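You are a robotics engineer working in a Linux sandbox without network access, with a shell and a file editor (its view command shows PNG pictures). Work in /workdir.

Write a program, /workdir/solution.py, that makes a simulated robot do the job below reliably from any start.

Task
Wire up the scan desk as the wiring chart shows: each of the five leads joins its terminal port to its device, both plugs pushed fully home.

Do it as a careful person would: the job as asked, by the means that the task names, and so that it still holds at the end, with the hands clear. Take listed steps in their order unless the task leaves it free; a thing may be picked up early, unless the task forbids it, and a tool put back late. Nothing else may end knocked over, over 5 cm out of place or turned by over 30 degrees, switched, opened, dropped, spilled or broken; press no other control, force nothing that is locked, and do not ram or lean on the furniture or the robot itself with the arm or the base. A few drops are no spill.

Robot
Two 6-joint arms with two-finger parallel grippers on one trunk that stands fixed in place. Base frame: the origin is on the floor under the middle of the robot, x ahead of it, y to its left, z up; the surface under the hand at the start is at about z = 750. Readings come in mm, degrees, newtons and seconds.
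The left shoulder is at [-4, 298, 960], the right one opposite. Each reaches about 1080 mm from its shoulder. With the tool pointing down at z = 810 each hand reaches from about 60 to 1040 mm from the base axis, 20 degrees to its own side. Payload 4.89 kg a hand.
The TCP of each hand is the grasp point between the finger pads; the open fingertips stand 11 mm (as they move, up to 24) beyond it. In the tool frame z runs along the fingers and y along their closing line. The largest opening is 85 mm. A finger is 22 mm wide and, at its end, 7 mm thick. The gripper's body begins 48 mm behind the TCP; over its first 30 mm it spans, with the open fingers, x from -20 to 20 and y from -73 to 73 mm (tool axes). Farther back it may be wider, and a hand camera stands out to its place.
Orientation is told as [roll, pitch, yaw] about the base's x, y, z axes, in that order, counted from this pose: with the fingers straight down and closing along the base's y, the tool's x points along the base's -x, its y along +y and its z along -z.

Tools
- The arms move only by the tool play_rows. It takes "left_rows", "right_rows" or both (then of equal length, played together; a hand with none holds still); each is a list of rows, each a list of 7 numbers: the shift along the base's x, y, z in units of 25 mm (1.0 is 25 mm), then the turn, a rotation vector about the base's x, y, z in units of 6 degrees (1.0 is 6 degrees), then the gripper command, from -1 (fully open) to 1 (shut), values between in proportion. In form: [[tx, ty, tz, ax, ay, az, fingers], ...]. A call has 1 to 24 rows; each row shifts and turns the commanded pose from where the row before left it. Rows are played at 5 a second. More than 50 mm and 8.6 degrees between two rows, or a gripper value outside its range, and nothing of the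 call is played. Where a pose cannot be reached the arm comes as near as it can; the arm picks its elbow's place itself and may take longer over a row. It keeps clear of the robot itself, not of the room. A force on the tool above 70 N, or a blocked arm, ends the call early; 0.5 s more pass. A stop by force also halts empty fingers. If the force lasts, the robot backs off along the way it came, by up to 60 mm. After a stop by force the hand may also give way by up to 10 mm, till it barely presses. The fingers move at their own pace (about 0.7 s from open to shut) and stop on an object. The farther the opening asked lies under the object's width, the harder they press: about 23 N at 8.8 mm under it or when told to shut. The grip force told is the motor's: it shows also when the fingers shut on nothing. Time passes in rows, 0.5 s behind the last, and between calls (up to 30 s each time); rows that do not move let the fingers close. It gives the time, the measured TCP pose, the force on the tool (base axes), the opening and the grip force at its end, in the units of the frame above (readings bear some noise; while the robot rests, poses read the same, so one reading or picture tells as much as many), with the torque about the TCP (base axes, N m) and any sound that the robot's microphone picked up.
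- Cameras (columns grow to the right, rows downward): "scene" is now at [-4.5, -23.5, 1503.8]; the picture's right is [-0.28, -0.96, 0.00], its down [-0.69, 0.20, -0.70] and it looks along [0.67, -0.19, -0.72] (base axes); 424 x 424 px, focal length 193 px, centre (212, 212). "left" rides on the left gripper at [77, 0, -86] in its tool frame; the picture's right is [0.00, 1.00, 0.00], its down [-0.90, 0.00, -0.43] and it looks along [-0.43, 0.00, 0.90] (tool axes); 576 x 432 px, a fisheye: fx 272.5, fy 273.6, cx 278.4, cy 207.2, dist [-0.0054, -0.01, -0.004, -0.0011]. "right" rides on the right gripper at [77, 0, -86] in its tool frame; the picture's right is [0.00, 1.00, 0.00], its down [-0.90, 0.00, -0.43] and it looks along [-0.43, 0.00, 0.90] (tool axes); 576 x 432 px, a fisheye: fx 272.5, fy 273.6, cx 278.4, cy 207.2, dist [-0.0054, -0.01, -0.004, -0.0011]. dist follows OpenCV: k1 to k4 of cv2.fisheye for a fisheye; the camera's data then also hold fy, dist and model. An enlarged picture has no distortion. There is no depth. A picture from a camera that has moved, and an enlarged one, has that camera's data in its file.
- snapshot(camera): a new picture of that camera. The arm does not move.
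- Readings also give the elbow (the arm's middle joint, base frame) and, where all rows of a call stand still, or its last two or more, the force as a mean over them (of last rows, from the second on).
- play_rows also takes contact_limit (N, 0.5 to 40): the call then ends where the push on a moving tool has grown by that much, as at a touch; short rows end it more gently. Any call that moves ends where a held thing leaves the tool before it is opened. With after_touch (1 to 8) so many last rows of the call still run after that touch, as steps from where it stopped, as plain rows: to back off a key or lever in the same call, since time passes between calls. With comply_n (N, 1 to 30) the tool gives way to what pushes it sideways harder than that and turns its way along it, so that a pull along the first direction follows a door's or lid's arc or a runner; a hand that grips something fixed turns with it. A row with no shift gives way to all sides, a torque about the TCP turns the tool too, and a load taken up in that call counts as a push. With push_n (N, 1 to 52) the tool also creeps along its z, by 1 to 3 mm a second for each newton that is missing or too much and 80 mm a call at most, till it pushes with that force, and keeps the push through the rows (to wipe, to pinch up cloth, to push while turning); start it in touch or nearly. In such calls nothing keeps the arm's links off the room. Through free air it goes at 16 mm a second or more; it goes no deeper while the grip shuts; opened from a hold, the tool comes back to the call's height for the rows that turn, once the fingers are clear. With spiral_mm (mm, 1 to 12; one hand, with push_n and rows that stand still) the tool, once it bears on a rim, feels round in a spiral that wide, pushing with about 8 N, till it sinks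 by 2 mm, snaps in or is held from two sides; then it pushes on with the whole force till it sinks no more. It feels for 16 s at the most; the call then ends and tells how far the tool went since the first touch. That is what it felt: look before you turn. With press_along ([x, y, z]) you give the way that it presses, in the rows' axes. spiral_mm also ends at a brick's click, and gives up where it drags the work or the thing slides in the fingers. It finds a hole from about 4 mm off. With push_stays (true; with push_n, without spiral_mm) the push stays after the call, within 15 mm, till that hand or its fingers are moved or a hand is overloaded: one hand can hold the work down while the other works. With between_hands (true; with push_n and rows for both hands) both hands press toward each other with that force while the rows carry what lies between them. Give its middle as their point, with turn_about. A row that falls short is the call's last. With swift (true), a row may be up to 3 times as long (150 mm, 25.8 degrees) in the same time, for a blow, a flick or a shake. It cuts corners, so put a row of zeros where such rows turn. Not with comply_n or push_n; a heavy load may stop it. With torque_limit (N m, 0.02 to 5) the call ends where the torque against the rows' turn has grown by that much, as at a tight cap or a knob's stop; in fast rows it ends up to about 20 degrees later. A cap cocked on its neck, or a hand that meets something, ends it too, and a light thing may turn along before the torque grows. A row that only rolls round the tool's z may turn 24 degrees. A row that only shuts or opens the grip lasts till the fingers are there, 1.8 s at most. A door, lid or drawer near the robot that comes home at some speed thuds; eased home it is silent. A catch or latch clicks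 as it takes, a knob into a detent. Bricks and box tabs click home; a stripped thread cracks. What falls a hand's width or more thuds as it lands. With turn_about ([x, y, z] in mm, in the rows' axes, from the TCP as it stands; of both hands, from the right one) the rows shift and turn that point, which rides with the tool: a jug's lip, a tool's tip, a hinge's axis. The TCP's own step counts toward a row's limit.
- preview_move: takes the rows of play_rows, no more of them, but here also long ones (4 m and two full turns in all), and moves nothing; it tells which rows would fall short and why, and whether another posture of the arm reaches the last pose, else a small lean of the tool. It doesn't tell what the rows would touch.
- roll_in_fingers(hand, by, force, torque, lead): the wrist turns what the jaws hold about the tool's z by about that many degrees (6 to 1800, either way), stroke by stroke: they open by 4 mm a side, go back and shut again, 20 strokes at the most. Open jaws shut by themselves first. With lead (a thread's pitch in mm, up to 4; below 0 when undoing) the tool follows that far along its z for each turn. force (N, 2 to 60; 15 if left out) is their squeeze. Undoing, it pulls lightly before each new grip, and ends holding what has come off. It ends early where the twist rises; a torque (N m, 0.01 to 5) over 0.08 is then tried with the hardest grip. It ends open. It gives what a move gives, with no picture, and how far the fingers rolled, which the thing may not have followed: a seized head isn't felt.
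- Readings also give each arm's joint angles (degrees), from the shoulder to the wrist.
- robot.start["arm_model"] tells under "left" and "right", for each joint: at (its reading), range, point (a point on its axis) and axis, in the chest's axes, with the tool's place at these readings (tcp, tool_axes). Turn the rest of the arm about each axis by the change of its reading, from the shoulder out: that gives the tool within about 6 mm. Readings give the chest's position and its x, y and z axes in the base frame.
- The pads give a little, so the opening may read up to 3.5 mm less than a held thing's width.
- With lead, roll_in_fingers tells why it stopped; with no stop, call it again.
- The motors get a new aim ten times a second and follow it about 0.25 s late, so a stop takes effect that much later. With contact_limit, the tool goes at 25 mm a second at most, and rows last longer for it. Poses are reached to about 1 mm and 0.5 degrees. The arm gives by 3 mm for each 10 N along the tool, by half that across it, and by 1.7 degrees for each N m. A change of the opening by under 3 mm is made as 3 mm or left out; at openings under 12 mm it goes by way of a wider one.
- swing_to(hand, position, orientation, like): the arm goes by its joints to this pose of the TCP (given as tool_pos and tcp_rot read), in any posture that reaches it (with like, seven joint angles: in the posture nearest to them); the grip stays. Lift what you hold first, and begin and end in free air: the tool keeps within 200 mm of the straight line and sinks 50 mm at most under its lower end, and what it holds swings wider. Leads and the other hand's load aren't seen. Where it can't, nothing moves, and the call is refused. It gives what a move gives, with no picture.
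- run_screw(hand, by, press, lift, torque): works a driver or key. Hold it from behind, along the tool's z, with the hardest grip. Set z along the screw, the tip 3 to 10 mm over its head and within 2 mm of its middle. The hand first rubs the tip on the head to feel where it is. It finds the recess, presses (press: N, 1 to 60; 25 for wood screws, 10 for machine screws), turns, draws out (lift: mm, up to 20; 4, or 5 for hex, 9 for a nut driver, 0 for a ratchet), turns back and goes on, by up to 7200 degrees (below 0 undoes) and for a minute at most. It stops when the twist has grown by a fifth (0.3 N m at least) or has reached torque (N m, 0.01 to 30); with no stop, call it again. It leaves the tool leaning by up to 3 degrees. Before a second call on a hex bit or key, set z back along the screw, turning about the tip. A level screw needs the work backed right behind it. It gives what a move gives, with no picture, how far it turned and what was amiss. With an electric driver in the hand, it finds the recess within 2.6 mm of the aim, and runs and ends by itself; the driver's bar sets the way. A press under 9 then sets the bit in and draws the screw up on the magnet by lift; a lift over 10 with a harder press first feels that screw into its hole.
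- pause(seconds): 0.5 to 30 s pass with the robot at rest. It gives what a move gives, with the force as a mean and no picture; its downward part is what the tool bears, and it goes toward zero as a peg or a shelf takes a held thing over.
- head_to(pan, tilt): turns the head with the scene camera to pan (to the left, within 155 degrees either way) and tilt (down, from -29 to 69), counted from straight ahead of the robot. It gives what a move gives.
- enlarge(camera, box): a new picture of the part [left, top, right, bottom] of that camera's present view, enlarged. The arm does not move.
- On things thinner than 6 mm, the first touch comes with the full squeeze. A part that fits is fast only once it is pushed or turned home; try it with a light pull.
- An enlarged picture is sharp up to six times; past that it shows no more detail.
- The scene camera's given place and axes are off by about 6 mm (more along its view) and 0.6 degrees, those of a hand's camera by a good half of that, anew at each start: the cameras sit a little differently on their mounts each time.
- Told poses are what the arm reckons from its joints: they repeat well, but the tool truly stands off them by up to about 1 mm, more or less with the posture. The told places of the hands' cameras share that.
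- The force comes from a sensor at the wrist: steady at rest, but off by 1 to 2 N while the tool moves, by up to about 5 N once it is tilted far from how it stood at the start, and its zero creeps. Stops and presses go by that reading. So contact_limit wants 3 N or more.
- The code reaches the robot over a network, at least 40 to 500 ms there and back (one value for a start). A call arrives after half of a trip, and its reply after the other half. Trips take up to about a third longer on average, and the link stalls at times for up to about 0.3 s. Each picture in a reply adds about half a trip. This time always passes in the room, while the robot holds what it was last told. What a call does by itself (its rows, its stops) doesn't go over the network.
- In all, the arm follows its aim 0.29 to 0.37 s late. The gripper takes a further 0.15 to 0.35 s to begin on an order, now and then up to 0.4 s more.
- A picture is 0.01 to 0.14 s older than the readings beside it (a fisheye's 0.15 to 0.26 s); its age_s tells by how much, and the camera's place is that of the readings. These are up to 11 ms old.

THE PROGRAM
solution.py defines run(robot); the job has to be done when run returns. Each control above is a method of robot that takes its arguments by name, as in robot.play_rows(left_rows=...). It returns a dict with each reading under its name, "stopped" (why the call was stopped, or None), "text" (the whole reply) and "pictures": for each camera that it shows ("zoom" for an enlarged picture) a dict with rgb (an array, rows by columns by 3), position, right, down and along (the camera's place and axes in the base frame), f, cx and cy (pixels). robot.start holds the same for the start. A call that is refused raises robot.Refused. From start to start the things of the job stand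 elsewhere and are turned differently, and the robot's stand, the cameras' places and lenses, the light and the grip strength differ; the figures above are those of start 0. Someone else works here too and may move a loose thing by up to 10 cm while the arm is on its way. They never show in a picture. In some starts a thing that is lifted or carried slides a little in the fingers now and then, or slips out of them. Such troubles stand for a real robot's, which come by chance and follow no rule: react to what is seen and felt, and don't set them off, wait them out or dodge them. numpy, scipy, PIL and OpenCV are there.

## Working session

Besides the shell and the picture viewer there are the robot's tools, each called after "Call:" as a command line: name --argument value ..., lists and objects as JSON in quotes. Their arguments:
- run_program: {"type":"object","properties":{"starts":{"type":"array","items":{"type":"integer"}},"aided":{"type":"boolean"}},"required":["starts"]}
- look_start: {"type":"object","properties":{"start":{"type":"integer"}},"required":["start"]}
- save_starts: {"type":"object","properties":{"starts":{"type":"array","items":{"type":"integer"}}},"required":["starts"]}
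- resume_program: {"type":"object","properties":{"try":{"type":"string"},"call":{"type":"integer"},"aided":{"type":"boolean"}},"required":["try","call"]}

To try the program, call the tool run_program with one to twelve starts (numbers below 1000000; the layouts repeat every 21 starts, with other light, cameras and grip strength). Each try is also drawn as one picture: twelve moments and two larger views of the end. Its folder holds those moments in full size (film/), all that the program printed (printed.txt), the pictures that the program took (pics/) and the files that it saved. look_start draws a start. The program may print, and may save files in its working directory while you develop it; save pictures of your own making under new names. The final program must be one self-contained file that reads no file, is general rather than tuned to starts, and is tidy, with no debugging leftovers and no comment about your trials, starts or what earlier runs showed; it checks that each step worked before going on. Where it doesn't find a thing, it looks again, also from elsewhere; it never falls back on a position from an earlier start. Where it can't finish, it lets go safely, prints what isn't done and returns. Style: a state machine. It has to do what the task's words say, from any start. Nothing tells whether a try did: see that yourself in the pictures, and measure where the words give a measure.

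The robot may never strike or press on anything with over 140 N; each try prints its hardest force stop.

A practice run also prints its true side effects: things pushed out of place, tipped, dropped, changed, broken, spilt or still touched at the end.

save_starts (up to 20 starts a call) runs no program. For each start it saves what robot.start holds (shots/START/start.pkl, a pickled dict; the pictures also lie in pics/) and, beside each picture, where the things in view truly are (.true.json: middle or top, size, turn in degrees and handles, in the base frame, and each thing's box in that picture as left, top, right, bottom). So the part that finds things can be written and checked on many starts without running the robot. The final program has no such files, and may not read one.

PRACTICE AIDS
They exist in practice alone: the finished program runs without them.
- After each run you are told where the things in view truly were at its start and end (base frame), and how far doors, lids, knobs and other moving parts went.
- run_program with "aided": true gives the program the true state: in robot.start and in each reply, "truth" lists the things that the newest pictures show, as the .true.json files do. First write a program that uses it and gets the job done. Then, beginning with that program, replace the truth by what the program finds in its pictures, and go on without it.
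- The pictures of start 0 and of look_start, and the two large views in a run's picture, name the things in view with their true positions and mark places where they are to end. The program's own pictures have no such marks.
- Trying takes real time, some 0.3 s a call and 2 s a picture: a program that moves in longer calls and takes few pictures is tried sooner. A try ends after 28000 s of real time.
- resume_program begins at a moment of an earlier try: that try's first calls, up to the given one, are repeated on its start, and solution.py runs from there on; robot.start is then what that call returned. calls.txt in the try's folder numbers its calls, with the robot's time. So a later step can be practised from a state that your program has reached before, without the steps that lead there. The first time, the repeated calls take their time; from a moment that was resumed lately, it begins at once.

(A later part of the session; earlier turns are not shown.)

```bash
cd /workdir && cat src/30_sockets.py; cat dev/dbg.py dev/build.py dev/show.py dev/sum.py; ls; ls runs 2>/dev/null | tail -5
```

```text
# ---------------------------------------------------------------- sockets and the chart

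@dataclass(eq=False)
class Socket:
    place: np.ndarray
    kind: Kind = None
    label: np.ndarray = None
    filled: bool = False        # a plug is in it
    pushed: bool = False        # that plug has had a push from behind
    home: bool = False          # and has been seen to be fully home
    failures: int = 0
    clearings: int = 0          # how often its plug was moved out of another cable's way


def socket_pattern(kind, size, step, blur):
    """The light plate of a socket with its dark hole, as seen from the front."""
    points = np.abs(grid(np.zeros(3), X, Y, size, step)[..., :2])
    half = np.array(kind.hole) / 2
    inside = half[0] - np.linalg.norm(points, axis=-1) if kind.round else np.min(half - points, -1)
    return (1 / (1 + np.exp(np.clip(inside / blur, -20, 20)))).astype(np.float32)


def front_patch(view, middle, inward, size, step):
    """A head-on, grey picture of a piece of the devices' fronts, in which coloured glints are dark."""
    grey = view.rgb.min(axis=2).astype(np.float32)
    excess = step / view.scale(middle)
    if excess > 1.5:
        grey = cv2.GaussianBlur(grey, (0, 0), excess / 2.5)
    return view.sample(grid(middle, np.cross(inward, Z), -Z, size, step), grey)


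def socket_candidates(view, depths):
    """Places that look like a socket, as (score, place), taking them to be at the usual height."""
    height = np.array([0.0, 0.0, DESK_Z + SOCKET_RISE])
    middle = view.on_plane(view.size / 2, height, Z)
    found = []
    for x in depths:
        centre, size = np.array([x, middle[1], height[2]]), (700, 66)
        points = grid(centre, -Y, -Z, size, 1.0)
        patch = front_patch(view, centre, X, size, 1.0)
        inner = (BEZEL[0] - 4, BEZEL[1] - 4)
        score = np.max([cv2.matchTemplate(patch, socket_pattern(kind, inner, 1.0, 0.6), cv2.TM_CCOEFF_NORMED)
                        for kind in KINDS], axis=0)
        left, top = int(inner[0] // 2), int(inner[1] // 2)
        for v, u in np.argwhere((score > 0.55) & (score == cv2.dilate(score, np.ones((9, 9))))):
            point = points[v + top, u + left]
            if view.shows(point, 14):
                found.append((float(score[v, u]), view.on_plane(view.project(point), height, Z)))
    return found


def socket_row(views):
    """The sockets from left to right: the best straight row among all that looks like one."""
    found = []
    depths = np.arange(760.0, 1100.0, 60.0)
    for score, place in sorted((c for view in views for c in socket_candidates(view, depths)), key=lambda c: -c[0]):
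        if all(np.linalg.norm(place - other) > 9 for _, other in found):
            found.append((score, place))
    scores, places = np.array([c[0] for c in found]), np.array([c[1] for c in found])
    best, row = 0.0, []
    for i, j in zip(*np.triu_indices(min(len(found), 25), 1)):
        along = places[j] - places[i]
        if abs(along[1]) < max(150, 4 * abs(along[0])):
            continue
        near = []
        for k in np.flatnonzero(np.abs((places - places[i]) @ np.cross(along, Z)) < 4 * np.linalg.norm(along)):
            if len(near) < 2 * LEAD_COUNT and all(abs(places[k, 1] - places[n, 1]) > BEZEL[0] for n in near):
                near.append(k)
        if scores[near].sum() > best:
            best, row = scores[near].sum(), near
    return [Socket(place) for place in sorted(places[row], key=lambda p: -p[1])]


def match_socket(view, place, inward, kinds, reach, size=(BEZEL[0] - 3, BEZEL[1] - 3)):
    """The socket within reach of a place, as (score, its place on the same plane, its kind)."""
    step = 0.2 if reach < 8 else 0.4
    patch = np.log(front_patch(view, place, inward, np.array(size) + 2 * reach, step) + 20)
    best = (-1.0, place, None)
    for kind in kinds:
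        pattern = socket_pattern(kind, size, step, max(0.15, 0.5 * view.scale(place)))
        score, shift = peak(cv2.matchTemplate(patch, pattern, cv2.TM_CCOEFF_NORMED))
        if score > best[0]:
            best = (score, place + step * (shift[0] * np.cross(inward, Z) - shift[1] * Z), kind)
    return best


def first_sightings(view, sockets):
    """Pair the roughly known sockets with what a hand's camera shows, allowing them one common shift."""
    places = np.array([socket.place for socket in sockets])
    found = socket_candidates(view, places[:, 0].mean() + np.array([-20.0, 0.0, 20.0]))
    best, pairs = 0.0, {}
    for shift in (place - known for _, place in found for known in places):
        if np.linalg.norm(shift) < 55:
            near = {index: (score, place) for score, place in sorted(found, key=lambda c: c[0])
                    for index in np.flatnonzero(np.linalg.norm(places + shift - place, axis=1) < 9)}
            total = sum(score ** 3 for score, _ in near.values()) - np.linalg.norm(shift) / 300
            if total > best:
                best, pairs = total, near
    return [(index, view.project(place)) for index, (_, place) in pairs.items()]


def adjust(shots, places, mounts):
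    """Find the sockets' places and the hand cameras' mount errors that explain all sightings.

    shots is a list of (arm's index, view, [(socket's index, pixel)]). Returns also each sighting's error.
    """
    def unpack(values):
        return values[:places.size].reshape(-1, 3), values[places.size:].reshape(-1, 6)

    def errors(values):
        where, mount = unpack(values)
        return np.concatenate([(view.mounted(mount[arm]).project(where[index]) - pixel) * view.scale(where[index])
                               for arm, view, sightings in shots for index, pixel in sightings])

    def residuals(values):
        where, mount = unpack(values)
        off_line = where[:, 0] - np.polyval(np.polyfit(where[:, 1], where[:, 0], 1), where[:, 1])
        return np.concatenate([errors(values) / 0.4, (mount / [4, 4, 4, 0.4, 0.4, 0.4]).ravel(), off_line / 0.7,
                               (where[:, 2] - where[:, 2].mean()) / 0.7, (where - places).ravel() / 100])

    fit = least_squares(residuals, np.concatenate([places.ravel(), mounts.ravel()]), loss="soft_l1", xtol=1e-6)
    return *unpack(fit.x), np.linalg.norm(errors(fit.x).reshape(-1, 2), axis=1)


def chart_bars(view):
    """The chart's coloured bars from top to bottom, as (left end, right end, (hue, saturation)), or none."""
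    rgb = view.rgb.astype(np.float32) + 8
    relative = cv2.GaussianBlur(rgb, (0, 0), 1.5, sigmaY=0.6) / cv2.GaussianBlur(rgb, (0, 0), view.focal[0] / 40)
    strength = np.ptp(relative, axis=2) / np.maximum(relative.max(axis=2), 0.8)
    hue, saturation, _ = view.hsv()
    _, labels, boxes, _ = cv2.connectedComponentsWithStats((strength > 0.12).astype(np.uint8))
    bars = []
    for index in np.flatnonzero(boxes[1:, 2] > np.maximum(view.focal[0] / 20, 4 * boxes[1:, 3])) + 1:
        v, u = np.nonzero(labels == index)
        weight = strength[v, u]
        line = np.polyfit(u, v, 1, w=weight)
        strong = u[weight > 0.5 * weight.max()]
        ends = [np.array([x, np.polyval(line, x)]) for x in (strong.min() - 0.5, strong.max() + 0.5)]
        mean = np.sum(weight ** 4 * np.exp(1j * np.radians(hue[v, u])))
        bars.append((*ends, (float(np.degrees(np.angle(mean))), float(np.percentile(saturation[v, u], 90)))))
    for left, right, _ in bars:
        length = right[0] - left[0]
        stack = [bar for bar in bars if abs(bar[0][0] - left[0]) + abs(bar[1][0] - right[0]) < 0.5 * length
                 and abs(bar[0][1] - left[1]) < 1.3 * length]
        hues = np.sort([bar[2][0] % 360 for bar in stack])
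        if len(stack) == LEAD_COUNT and np.diff(hues, append=hues[0] + 360).min() > 15:
            return sorted(stack, key=lambda bar: bar[0][1])
    return []


def chart_label(view, bars, row, side):
    """The word in the box at one end of a bar (side 0 is left), upright and cut close, ink bright."""
    start, end = bars[row][1 - side], bars[row][side]
    down = (bars[-1][side] - bars[0][side]) / (len(bars) - 1)
    along = np.linspace(0.0, 0.85, 255)[::2 * side - 1]
    pixels = (end + along[None, :, None] * (end - start) + np.linspace(-0.62, 0.38, 75)[:, None, None] * down)
    pixels = pixels.astype(np.float32)
    grey = cv2.remap(view.rgb.mean(axis=2).astype(np.float32), pixels[..., 0], pixels[..., 1], cv2.INTER_CUBIC)
    near = grey[22:53, :150] if side else grey[22:53, -150:]
    low, high = np.percentile(near, [5, 95])
    ink = np.clip((grey - low) / (high - low), 0, 1)
    if side:
        ink = 1 - ink
    boxes = cv2.connectedComponentsWithStats((ink > 0.55).astype(np.uint8))[2]
    letters = np.array([box[:4] for box in boxes[1:]
                        if 14 < box[3] < 46 and abs(box[1] + box[3] / 2 - 37) < 13 and box[2] > 6 and box[4] > 70
                        and box[4] > 0.25 * box[2] * box[3] and box[0] > 4 and box[0] + box[2] < 251]).reshape(-1, 4)
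    if len(letters) == 0:
        raise Trouble("a word of the chart can't be made out")
    (left, top), (right, bottom) = letters[:, :2].min(0), (letters[:, :2] + letters[:, 2:]).max(0)
    return ink[max(top - 3, 0):bottom + 3, max(left - 3, 0):right + 3].astype(np.float32)


def socket_label(view, place, inward):
    return front_patch(view, place + LABEL_RISE * Z, inward, (76, 16), 0.4)


def likeness(word, label):
    """How well a word of the chart matches the middle of a socket's label, in either polarity."""
    best = 0.0
    for width in range(50, label.shape[1] - 24, 3):
        margin = (label.shape[1] - width) // 2 - 8
        for stretch in (0.8, 0.9, 1.0, 1.12, 1.25):
            height = round(width * word.shape[0] / word.shape[1] * stretch)
            if 15 <= height <= label.shape[0] - 4:
                pattern = cv2.resize(word, (width, height), interpolation=cv2.INTER_AREA)
                score = cv2.matchTemplate(label[:, margin:-margin], pattern, cv2.TM_CCOEFF_NORMED)
                best = max(best, float(np.abs(score).max()))
    return best


_LOG=None
def dbg(*a):
    global _LOG
    if _LOG is None: _LOG=open('log.txt','w')
    f=lambda v:('['+' '.join('%.1f'%x for x in np.ravel(v))+']' if isinstance(v,np.ndarray) else '%.2f'%v if isinstance(v,(float,np.floating)) else str(v))
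    print(*map(f,a),file=_LOG,flush=True)
import pickle
_N=[0]; _VIEWS={}
def dbg_play(arm,n,options):
    r=arm.reading
    ex=[l for l in r['text'].split('\n') if not l.startswith(('time','left_','right_','chest','head','left joints','right joints','stopped'))]
    dbg('    .',r['time'],arm.side[0],n,'p',arm.position,'e',arm.position-arm.aim,'F',arm.force,'w',arm.width,(r['stopped'] or '')[:110],*ex)
def dbg_view(view):
    _N[0]+=1; view.number=_N[0]
    _VIEWS[_N[0]]={k:v for k,v in view.__dict__.items() if k not in('_hsv','_masks','rgb')}; pickle.dump(_VIEWS,open('views.pkl','wb'))
def dbg_keep(name,*things):
    def plain(x):
        if isinstance(x,View): return {'View':{k:v for k,v in x.__dict__.items() if k not in('_hsv','_masks')}}
        if isinstance(x,Socket): return x.place
        if isinstance(x,(list,tuple)): return [plain(y) for y in x]
        return x
    pickle.dump(plain(things),open(name+'.pkl','wb'))
def dbg_load(f):
    def back(x):
        if isinstance(x,dict) and 'View' in x:
            v=View.__new__(View); v.__dict__.update(x['View']); v._hsv=None; v._masks={}; return v
        if isinstance(x,list): return [back(y) for y in x]
        return x
    return back(pickle.load(open(f,'rb')))
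def dbg_plug(p):
    e=Rotation.from_matrix(p.axes).as_euler('xyz',degrees=True)
    return '(%.1f %.1f %.1f | %.1f %.1f %.1f)'%(*p.place,*e)
def dbg_truth(arm,lead,plug):
    t=[x for x in arm.robot_last.get('truth',[]) if x['name'].endswith('plug')] if hasattr(arm,'robot_last') else []
    c=(plug.nose+plug.tail)/2
    if t:
        x=min(t,key=lambda x:np.linalg.norm(np.array(x['centre'])-c)); dbg('      truth',x['name'],'err',c-x['centre'],'hd',x['yaw']+90,'tilt',x['tilt'],x.get('foot_top_z'))
DBG_TIME=1400
import glob,sys,re
mode=sys.argv[1] if len(sys.argv)>1 else 'lib'
s=''.join(open(f).read() for f in sorted(glob.glob('/workdir/src/*.py')))
if mode=='final':
    s=''.join(l for l in s.splitlines(True) if not l.rstrip().endswith('# DBG'))
    open('/workdir/solution.py','w').write(s)
else:
    s+='\n'+open('/workdir/dev/dbg.py').read()
    open('/workdir/dev/sol.py','w').write(s)
    if mode!='lib':
        if mode!='dev': s+='\n'+open(mode).read()
        open('/workdir/solution.py','w').write(s)
import sys; sys.path.insert(0,'/workdir/dev')
from rv import *
r=Run(sys.argv[1]); ns=[int(a) for a in sys.argv[2:]]
ims=[]
for n in ns:
    im=r.view(n).rgb.copy(); cv2.putText(im,str(n),(5,25),0,0.9,(255,255,0),2); ims.append(im)
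sheet(ims,min(len(ims),3),'/tmp/o.png',min(1,1400/(min(len(ims),3)*ims[0].shape[1])))
import sys,re,glob
# sum.py run : one line per attempt
ds=[d.split('/')[-1] for a in sys.argv[1:] for d in sorted(glob.glob('/workdir/runs/'+a+('*' if '_' not in a else '')))]
for d in ds:
    print('#####',d); t=0; out=''; st=''; clear=''
    for l in open('/workdir/runs/'+d+'/log.txt'):
        l=l.rstrip()
        if l.startswith('== '): st=l.split()[1]
        if l.startswith('    .'):
            t=float(l.split()[1])
            if 'pop' in l: out+=' POP'
            if 'thud' in l: out+=' THUD'
            if 'left the tool' in l: out+=' LOST'
        elif l.startswith('== inspect'): out+='\n%4d %ss%s'%(t,clear,l.split()[2]) if not out.endswith('>') else ''
        elif l.startswith('   wide'): out+=' v'+l.split()[1]
        elif l.startswith('   fit'):
            a=re.findall(r'-?\d+\.\d+',l); out+=' (%.0f %.0f %.0f r%.0f p%.0f h%.0f %s)'%(*map(float,a[:6]),a[6])
        elif l.startswith('   holds'): out+=' shift@'+l.split('take ')[1].split('.')[0]+('H' if l.endswith('8.50') else '')+'c'+l.split('cost ')[1].split('.')[0]+'>'
        elif l.startswith('   held'):
            m=re.search(r'\) (\S+) slip (\S+) (\S+)',l); out+=' %s(%.1f,%.0f%s)'%(st[0],float(m[2]),float(m[3]),'?' if float(m[1])<=0.35 else '')
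        elif l.startswith('   pressed'):
            a=l.replace('[',' ').replace(']',' ').split()
            out+=(' OK' if a[-1]=='True' else ' NOSNAP' if a[-2]=='True' else ' x')+'['+' '.join(a[2:-2])+']'
        elif l.startswith('!!'): out+=' !!'+l[3:45]
        elif l.startswith('   choice'): out+=' '; clear='' if l.endswith('[]') else 'clear%s:'%l.split()[1]
        elif l.startswith('== push_home'): out+=' PUSH'
        elif l.startswith('   seated'): out+=' c%s:%s/%s'%(l.split()[2],l.split()[3][1:],l.split()[-1][1:])
    out=re.sub(r' r-?0 p-?0','',out); out=re.sub(r' t\((0\.\d|1\.[0-4]),\d\) a\(0\.[0-7],\d\) OK\[.*?\]',' ok',out); out=re.sub(r' c\d:-?0\.\d/\.[89]\d| c\d:1\.\d/\.[89]\d',' c',out)
    out=re.sub(r'\n *\d+ (s\d) v\d+ \([^()]*\) ok',r' \1',out)
    print(out,'END %d'%t)
dev
pics
runs
shots
solution.py
src
start0
view
016_start18
016_start19
016_start2
016_start20
016_start9
```

```bash
cd /workdir && python dev/sum.py 016
```

```text
##### 016_start11
  s9  s0  s1  s8  s5  s7  s4  s2  s3  s6 c c c c c c c c c c END 607
##### 016_start12
  s1  s2  s9  s8  s7  s5  s4 
 514 s6 v80 (798 -524 756 h31 0.89) shift@-14c0> v84 (848 -494 756 h31 0.89) t(0.1,0) a(1.1,0) OK[12.9 0.3 -0.1]  s3  s0 c c c c c c c c c c END 756
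##### 016_start13
  s1  s0  s9  s5  s6  s8 
 394 s7 v72 (823 -291 755 h-20 0.90) t(0.8,0) a(0.8,4) OK[9.8 -0.1 -1.2]  s4 
 497 s2 v88 !!the plug is not where it was seen 
 514 s3 v92 (846 24 755 h40 0.76) shift@-14c0> v96 (852 -8 756 r2 p3 h30 0.89) ok 
 597 s2 v104 !!the plug is not where it was seen 
 613 s2 v108 !!the plug is not where it was seen 
 628 s2 v112 !!the plug is not where it was seen 
 643 s2 v116 !!the plug is not where it was seen 
 659 s2 v120 !!the plug is not where it was seen 
 674 s2 v124 !!the plug is not where it was seen c c c c c c c c c END 796
##### 016_start14
  s1  s2  s0  s9 
 271 clear8:s6 v56 (811 -556 756 h8 0.89) shift@-14c0>  s8 
 360 s7 v71 (858 -314 755 h13 0.90) t(0.6,2) LOST !!the right arm was stopped: stopped in row   s7  s5  s4 
 544 s3 v102 (794 -37 755 h-18 0.87) shift@-61c7> v106 (723 -20 755 h-39 0.89) ok  s6 c c c c c c c c c c END 703
##### 016_start15
  s0 
 136 s1 v31 (798 -101 755 h-22 0.88) shift@-29Hc2> v35 (768 -114 755 h-28 0.90) ok  s9  s8  s5  s6  s7 
 524 s2 v83 (789 -175 755 h-20 1.00) shift@-8c0> v87 (829 -196 755 h-25 0.89) ok 
 609 s3 v95 (797 -11 755 h-28 0.90) shift@-14c0> v99 (767 -1 755 h-26 0.90) ok 
 697 s4 v107 (816 -6 757 r-1 p8 h93 0.84) shift@-16c0> v111 (872 -119 755 h38 0.89) ok c c c c c c c c c c END 828
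##### 016_start16
  s9 
 123 s1 v31 (797 -86 755 h8 0.89) shift@-2c1> v35 (806 -56 755 h4 0.90) ok  s5  s0  s6  s8  s7  s2  s4  s3 c c c c c c c c c c END 655
##### 016_start17
  s2  s9 
 154 s8 v39 (838 -494 756 h-21 0.90) shift@-14c0> !!the fingers met something on their way dow  s0 
 227 s8 v54 (838 -495 756 h-21 0.89) shift@-5c0> v58 (858 -474 756 h-23 0.90) ok  s7  s5  s4  s6  s3  s1 c c c c c c c c c c END 595
##### 016_start18
  s5  s1  s9  s0 
 323 s2 v55 (815 -119 755 h49 0.89) shift@-2c1> v59 (810 -131 755 h53 0.89) ok  s6 
 478 s8 v75 (786 -432 756 h-28 0.86) shift@-53c6> v79 (714 -471 756 h-25 0.90) ok  s7 
 630 s4 v95 (905 -294 755 r-1 p12 h-15 0.90) shift@-205c31> POP s4  s3 c c c c c7:0.0/.00 c7:0.0/.00 c7:0.0/.00 
 796 s7 v122 (894 -418 759 r1 p-0 h-16 0.47) !!there is no way to shift the plug 
 817 s7 v128 (894 -418 759 r2 p-1 h-20 0.49) !!there is no way to shift the plug 
 839 s7 v134 (894 -418 759 r1 p-0 h-18 0.49) !!there is no way to shift the plug 
 860 s7 v140 (894 -418 759 r2 p-2 h-18 0.48) !!there is no way to shift the plug 
 881 s7 v146 (894 -418 759 r2 p-1 h-19 0.49) !!there is no way to shift the plug 
 902 s7 v152 (894 -418 760 r2 p-1 h-18 0.48) !!there is no way to shift the plug c c c c c c c c c END 1052
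##### 016_start19
  s1  s2  s0  s9 
 261 clear8:s6 v55 (777 -524 756 h25 0.89) shift@-11c0>  s8  s7  s4  s5  s6  s3 c c c c c c c c c c END 622
##### 016_start2
  s4  s1  s2 
 209 s0 v47 (782 70 755 h-18 0.90) t(1.6,2) a(0.1,0) OK[9.4 0.8 -0.9]  s9  s5 
 357 s7 v71 (848 -271 755 r1 p9 h37 0.82) shift@-125c14> v75 (685 -327 755 h78 0.87) shift@-93c10> v79 (755 -386 755 h66 0.90) ok  s6  s8  s3 c c c c c c c c c c END 630
##### 016_start20
  s0  s9  s5  s7  s4  s2  s1  s3  s6  s8 c c c c c c c c c c END 649
##### 016_start9
  s0 
 127 s2 v32 (841 -154 755 h32 0.89) t(1.1,3) a(0.9,3) OK[8.4 0.2 0.5]  s1  s9 
 292 s8 v56 (832 -424 756 h6 0.90) t(1.7,4) a(0.5,0) OK[12.3 0.4 1.1]  s7  s4 
 454 s5 v80 (898 -395 756 h48 0.90) shift@-65c54> POP !!the fingers met something on their way dow 
 488 s6 v87 (884 -461 756 h36 0.89) shift@-43c6> v91 (845 -492 756 h34 0.89) ok  s3 
 625 s5 v107 (900 -398 756 h43 0.89) shift@-126c54> !!the plug is no longer where it was 
 653 s5 v114 (900 -398 756 h43 0.89) shift@-122c48> !!the plug is no longer where it was 
 677 s5 v121 (900 -398 756 h43 0.89) shift@-122c50> !!the plug is no longer where it was 
 700 s5 v128 (900 -398 756 h43 0.89) shift@-122c51> !!the plug is no longer where it was 
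 724 s5 v135 (900 -398 756 h43 0.89) shift@-119c55> !!the plug is no longer where it was 
 748 s5 v142 (900 -398 756 h43 0.88) shift@-126c47> !!the plug is no longer where it was c c c7:5.7/.27 c7:3.9/.15 c7:9.6/.20 
 812 s7 v166 !!the plug is not where it was seen 
 830 s7 v170 !!the plug is not where it was seen 
 843 s7 v177 !!the plug is not where it was seen 
 861 s7 v181 !!the plug is not where it was seen c c c c c c c c END 983
```

```bash
cd /workdir && python dev/show.py 016_start9 80 81 107 && ls runs/016_start9 runs/016_start9/film | head -40
```

```text
runs/016_start9:
calls.txt
film
film.png
log.txt
pics
printed.txt
solution.py
views.pkl

runs/016_start9/film:
00_0s.png
01_68s.png
02_121s.png
03_231s.png
04_419s.png
05_570s.png
06_674s.png
07_792s.png
08_859s.png
09_924s.png
10_950s.png
11_984s.png
```

View /tmp/o.png

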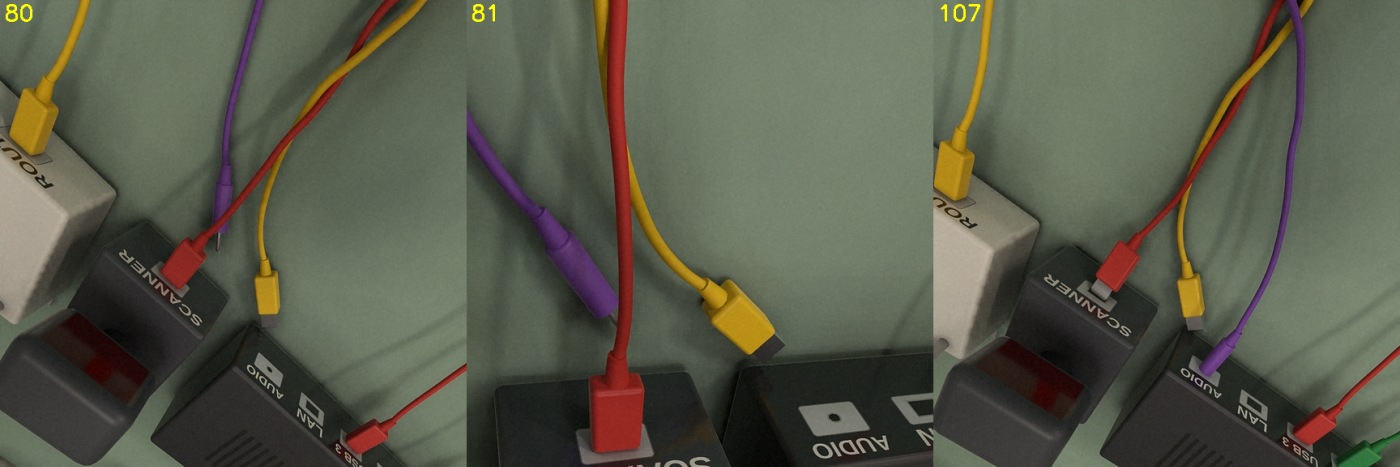

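```bash
cd /workdir && cat > dev/ov.py <<'E'
import sys,re
# ov.py run : the loose plugs seen at each overview
for d in sys.argv[1:]:
    print('####',d); t=0; cur=None; rows=[]
    names={'1':'b','2':'g','3':'r','4':'y','5':'p'}
    for l in open('/workdir/runs/'+d+'/log.txt'):
        if l.startswith('    .'): t=float(l.split()[1])
        elif l.startswith('== overview'): cur=[]; 
        elif l.startswith('== inspect') and cur is not None:
            print('%4d'%t,' '.join(cur),'->',l.split()[2]); cur=None
        elif cur is not None and re.match(r'   \d \d\.\d\d \(',l):
            a=re.findall(r'-?\d+\.\d+',l); cur.append('%s%s(%.0f,%.0f,%.0f)'%(names[l.split()[0]],'?' if a[0]=='0.70' else '',float(a[1]),float(a[2]),float(a[6])))
E
python dev/ov.py 016_start9 016_start13 016_start18 | cut -c1-260
```

```text
#### 016_start9
  73 b(819,-113,36) b(857,-171,28) r(857,-258,4) r(862,-326,4) y(858,-447,-4) y(880,-379,4) g(856,-18,-20) g(876,45,-20) p(896,-489,-4) p(895,-556,-4) -> 0
 127 b(819,-113,36) b(857,-171,28) r(857,-258,4) r(862,-326,4) y(858,-447,-4) y(880,-379,4) g(856,-18,-20) p(896,-489,-4) p(895,-556,-4) -> 2
 180 b(819,-113,36) r(858,-259,4) r(862,-326,4) y(858,-447,-4) y(880,-379,4) g(856,-18,-20) p(896,-489,-4) p(895,-556,-4) -> 1
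 236 r(859,-259,4) r(862,-326,4) y(858,-447,-4) y(880,-379,4) g(855,-17,-20) p(896,-489,-4) p(895,-556,-4) -> 9
 292 r(859,-260,4) r(862,-326,4) y(856,-448,4) y(880,-379,4) g(856,-18,-20) p(898,-488,-4) -> 8
 349 r(861,-327,4) r(859,-259,4) y(880,-379,4) g(855,-17,-20) p(907,-481,36) -> 7
 401 r(858,-256,20) y(924,-416,52) g(856,-18,-20) p?(907,-481,36) -> 4
 454 y(924,-416,52) g(856,-18,-20) p?(907,-481,36) -> 5
 488 y(917,-420,36) g(846,-18,-20) p(891,-490,36) -> 6
 573 y(917,-421,36) g(846,-18,-20) -> 3
 625 y(917,-421,36) -> 5
 653 y?(900,-398,43) -> 5
 677 y?(900,-398,43) -> 5
 700 y(917,-421,36) -> 5
 724 y?(900,-398,43) -> 5
 748 y?(900,-398,43) -> 5
 812 r(814,372,-180) y?(917,-421,36) -> 7
 830 r(760,371,-180) y?(917,-421,36) -> 7
 843 r(808,373,-180) y?(917,-421,36) -> 7
 861 r(807,371,-180) y(917,-421,36) -> 7
#### 016_start13
  71 b(840,-84,-4) b(825,-149,-4) r(796,-283,-20) r(817,-222,-20) y(744,-404,28) y(784,-456,36) g(815,27,36) g(779,83,36) p(778,-584,-4) p(772,-508,20) -> 1
 126 b(932,-70,-4) r(796,-283,-20) r(817,-222,-20) y(744,-404,28) y(784,-456,36) g(816,26,36) g(779,83,36) p(778,-584,-4) p(772,-508,20) -> 0
 178 b(932,-70,-4) r(796,-283,-20) r(817,-222,-20) y(744,-404,28) y(784,-456,36) g(932,81,-4) p(778,-584,-4) p(772,-508,20) -> 9
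 231 b(932,-70,-4) r(796,-283,-20) r(817,-222,-20) y(740,-403,52) y(784,-456,36) g(932,81,-4) p(786,-520,4) -> 5
 286 b(931,-70,-4) r(796,-283,-20) r(817,-222,-20) y(805,-430,68) g(932,81,-4) p(828,-540,-28) -> 6
 341 b(931,-70,-4) r(796,-283,-20) r(817,-222,-20) y(852,-425,36) g(932,81,-4) -> 8
 394 b(932,-70,-4) r(796,-283,-20) r(817,-222,-20) g(932,81,-4) -> 7
 447 b(820,-154,12) r(820,-221,-20) g(932,81,-4) -> 4
 497 b(932,-70,-4) g(932,83,4) -> 2
 514 b(934,-63,4) g(934,88,4) -> 3
 597 b(934,-63,4) -> 2
 613 b(932,-73,4) -> 2
 628 b(932,-70,-4) -> 2
 643 b(933,-63,4) -> 2
 659 b(932,-73,4) -> 2
 674 b(931,-70,-4) -> 2
#### 016_start18
  77 b(812,-129,28) b(781,-72,28) r(827,-220,20) r(850,-281,20) y(833,-385,-20) y(785,-425,-28) g(732,55,12) g(742,-13,4) p(789,-574,-20) p(770,-636,-20) -> 5
 140 b(781,-72,28) b(816,-125,28) r(850,-281,20) r(827,-220,20) y(785,-426,-28) g(732,55,12) g(742,-13,4) p(789,-574,-20) p(770,-636,-20) -> 1
 200 b(820,-116,44) r(828,-220,20) r(850,-281,20) y(785,-426,-28) g(732,55,12) g(742,-13,4) p(789,-574,-20) p(770,-636,-20) -> 9
 262 b(820,-116,44) r(828,-220,20) r(850,-281,20) y(785,-426,-28) g(732,55,12) g(742,-13,4) p(801,-563,4) -> 0
 323 b(820,-116,44) r(828,-220,20) r(850,-281,20) y(785,-426,-28) g(759,-40,-28) p(801,-563,4) -> 2
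 414 r(868,-273,20) r(862,-214,4) y(785,-426,-28) g(759,-40,-28) p(801,-563,4) -> 6
 478 r(868,-273,20) r(862,-214,4) y?(785,-426,-28) g(759,-40,-28) -> 8
 571 r(886,-254,36) r?(868,-273,20) g(758,-39,-28) -> 7
 630 r(911,-291,-12) g(758,-39,-28) -> 4
 719 g(758,-39,-28) -> 3
 796 r(902,-423,-60) -> 7
 817 r?(894,-418,-16) -> 7
 839 r?(894,-418,-20) -> 7
 860 r?(894,-418,-18) -> 7
 881 r?(894,-418,-18) -> 7
 902 r?(894,-418,-19) -> 7
```

View /workdir/runs/016_start9/film.png

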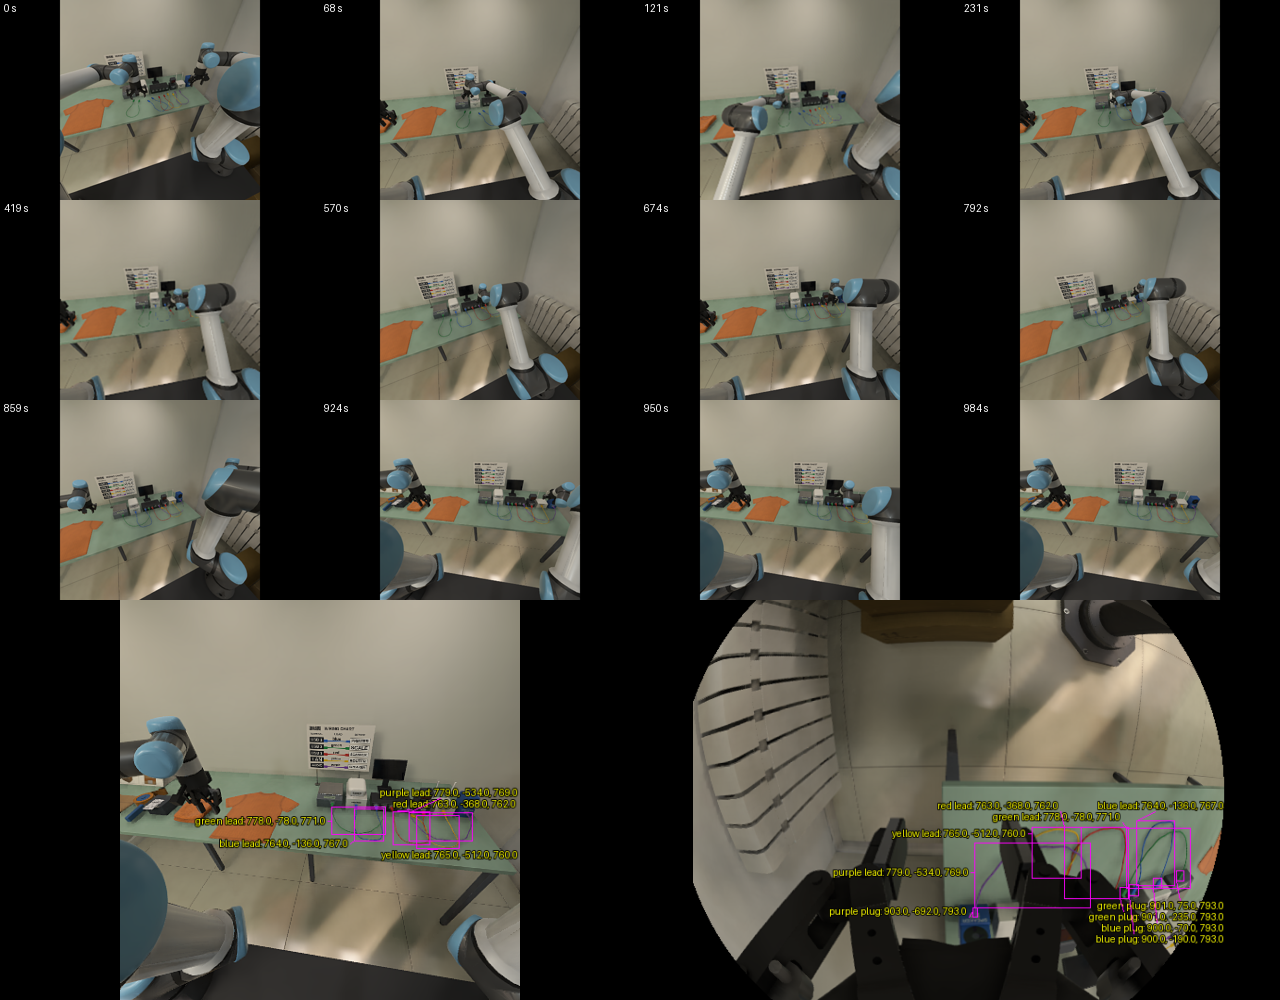

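```bash
cd /workdir && python dev/show.py 016_start13 86 88 104 && cp /tmp/o.png /tmp/o1.png && python dev/show.py 016_start18 95 96 97 122 123 124
```

```text
(no output)
```

View /tmp/o1.png

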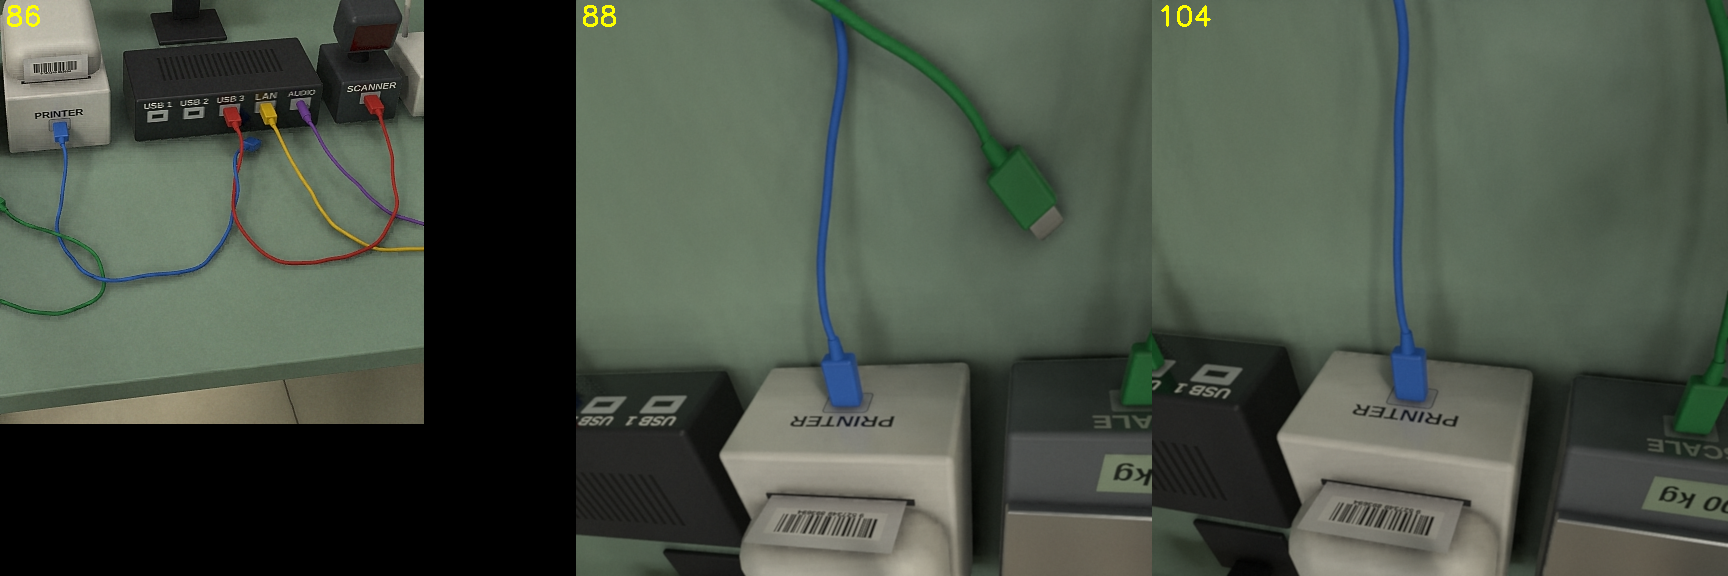

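View /tmp/o.png

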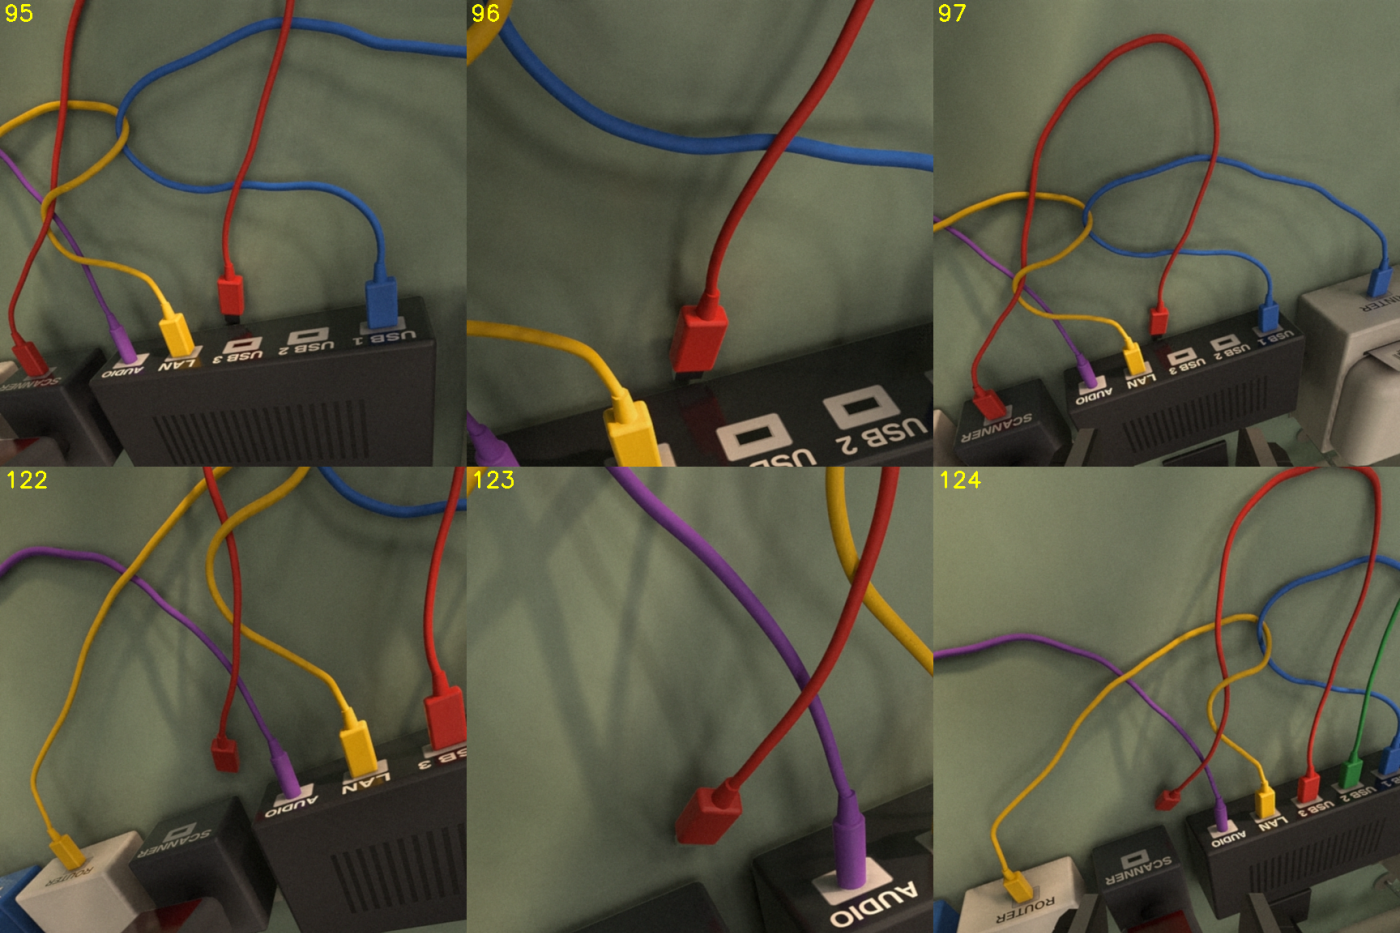

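```bash
cd /workdir && python dev/show.py 016_start13 70 78 80 81 82 84 && awk '/== inspect 4/{f=1} f{print} /== overview/{if(f)exit}' runs/016_start13/log.txt | cut -c1-170 | grep -v "push \|truth" | head -50
```

```text
== inspect 4
    . 455.50 r 18 p [803.3 -162.5 976.5] e [0.4 0.3 0.4] F [0.5 0.9 1.1] w 50.00 
   wide 80 ['(848.4 -231.6 755.0 | 0.0 0.0 -28.0)']
    . 458.10 r 6 p [824.7 -258.2 873.7] e [0.3 0.1 -0.1] F [-0.5 0.1 -0.2] w 50.00 
   fit 81 (847.3 -229.4 755.0 | 0.0 0.0 -24.8) 0.89
   cover [] [0, 0] [True, True]
== take 4
    . 460.70 r 6 p [827.4 -219.8 822.6] e [0.2 0.3 0.1] F [0.1 0.3 0.1] w 50.00 
   hover 82 (847.8 -229.6 755.0 | 0.0 0.0 -24.7) 0.90
    . 463.00 r 2 p [827.0 -220.7 807.4] e [-0.6 -0.4 -0.1] F [0.0 -0.4 0.7] w 28.70 
    . 464.90 r 5 p [827.1 -220.8 783.6] e [0.1 -0.1 0.2] F [-0.1 0.3 0.6] w 28.70 
    . 466.60 r 4 p [827.1 -220.6 777.7] e [0.1 0.1 0.3] F [-0.4 0.1 0.8] w 28.70 
    . 468.30 r 2 p [826.9 -220.5 778.3] e [-0.1 0.2 0.9] F [0.2 0.9 1.8] w 16.80 
   middle -1.00 0.90
   held 83 prior (846.8 -230.7 755.0 | 0.0 0.0 -24.5) fit (846.8 -230.6 755.9 | -0.0 0.1 -24.5) 0.82 slip 0.86 0.12
== carry 4
    . 471.90 r 12 p [860.7 -279.7 817.9] e [0.7 0.1 0.4] F [-0.6 0.0 0.2] w 16.80 
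== aim 4
   middle -1.15 0.91
   held 84 prior (882.9 -281.0 794.6 | -0.1 0.1 -0.2) fit (882.9 -281.0 795.2 | -0.1 0.3 -0.2) 0.83 slip 0.26 0.04
   hole 0.95 [-0.0 -0.3 0.1]
    . 473.90 r 4 p [878.0 -280.3 817.5] e [-0.5 -0.3 -0.1] F [-0.6 0.1 -0.6] w 16.80 
    . 475.20 r 2 p [881.3 -280.1 817.2] e [-0.2 -0.1 -0.4] F [-0.8 0.0 -0.5] w 16.80 
   off [-0.3 0.0 -0.5] poke 0
== press 4
    . 476.50 r 2 p [885.6 -280.3 816.6] e [-0.2 -0.2 -0.6] F [-2.9 0.3 -2.1] w 16.80 
    . 477.90 r 2 p [886.5 -280.1 816.4] e [-0.8 0.0 -0.8] F [-4.5 0.2 -2.6] w 16.80 
    . 479.20 r 2 p [887.1 -280.1 816.6] e [-1.7 0.0 -0.6] F [-7.4 -0.9 -2.0] w 16.80 
    . 480.50 r 2 p [888.0 -280.1 816.4] e [-2.3 0.0 -0.8] F [-7.7 0.6 -1.7] w 16.80 
    . 481.80 r 2 p [888.5 -280.0 816.4] e [-3.3 0.1 -0.8] F [-10.4 0.5 -1.4] w 16.80 
    . 483.10 r 2 p [889.3 -280.0 816.7] e [-4.0 0.1 -0.5] F [-13.5 -1.2 -1.0] w 16.80 
    . 484.40 r 2 p [891.9 -279.9 816.7] e [-2.9 0.2 -0.5] F [-9.5 -0.7 -2.7] w 16.80 
    . 485.70 r 2 p [893.2 -280.0 816.5] e [-3.1 0.1 -0.7] F [-9.4 0.7 -2.5] w 16.80  heard: snap
    . 487.00 r 2 p [894.0 -279.9 816.6] e [-3.8 0.2 -0.6] F [-13.8 0.7 -1.1] w 16.80 
   pressed nose [9.8 0.1 -1.1] True True
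    . 488.10 r 1 p [893.8 -279.8 816.5] e [-1.0 0.3 -0.7] F [-4.8 0.3 -2.8] w 16.80 
    . 490.60 r 2 p [893.9 -279.8 816.5] e [0.1 0.0 0.0] F [-0.3 0.4 0.4] w 26.00 
    . 492.10 r 3 p [878.7 -280.0 859.4] e [0.3 0.0 0.6] F [-0.5 -0.3 0.0] w 26.00 
== overview 4
```

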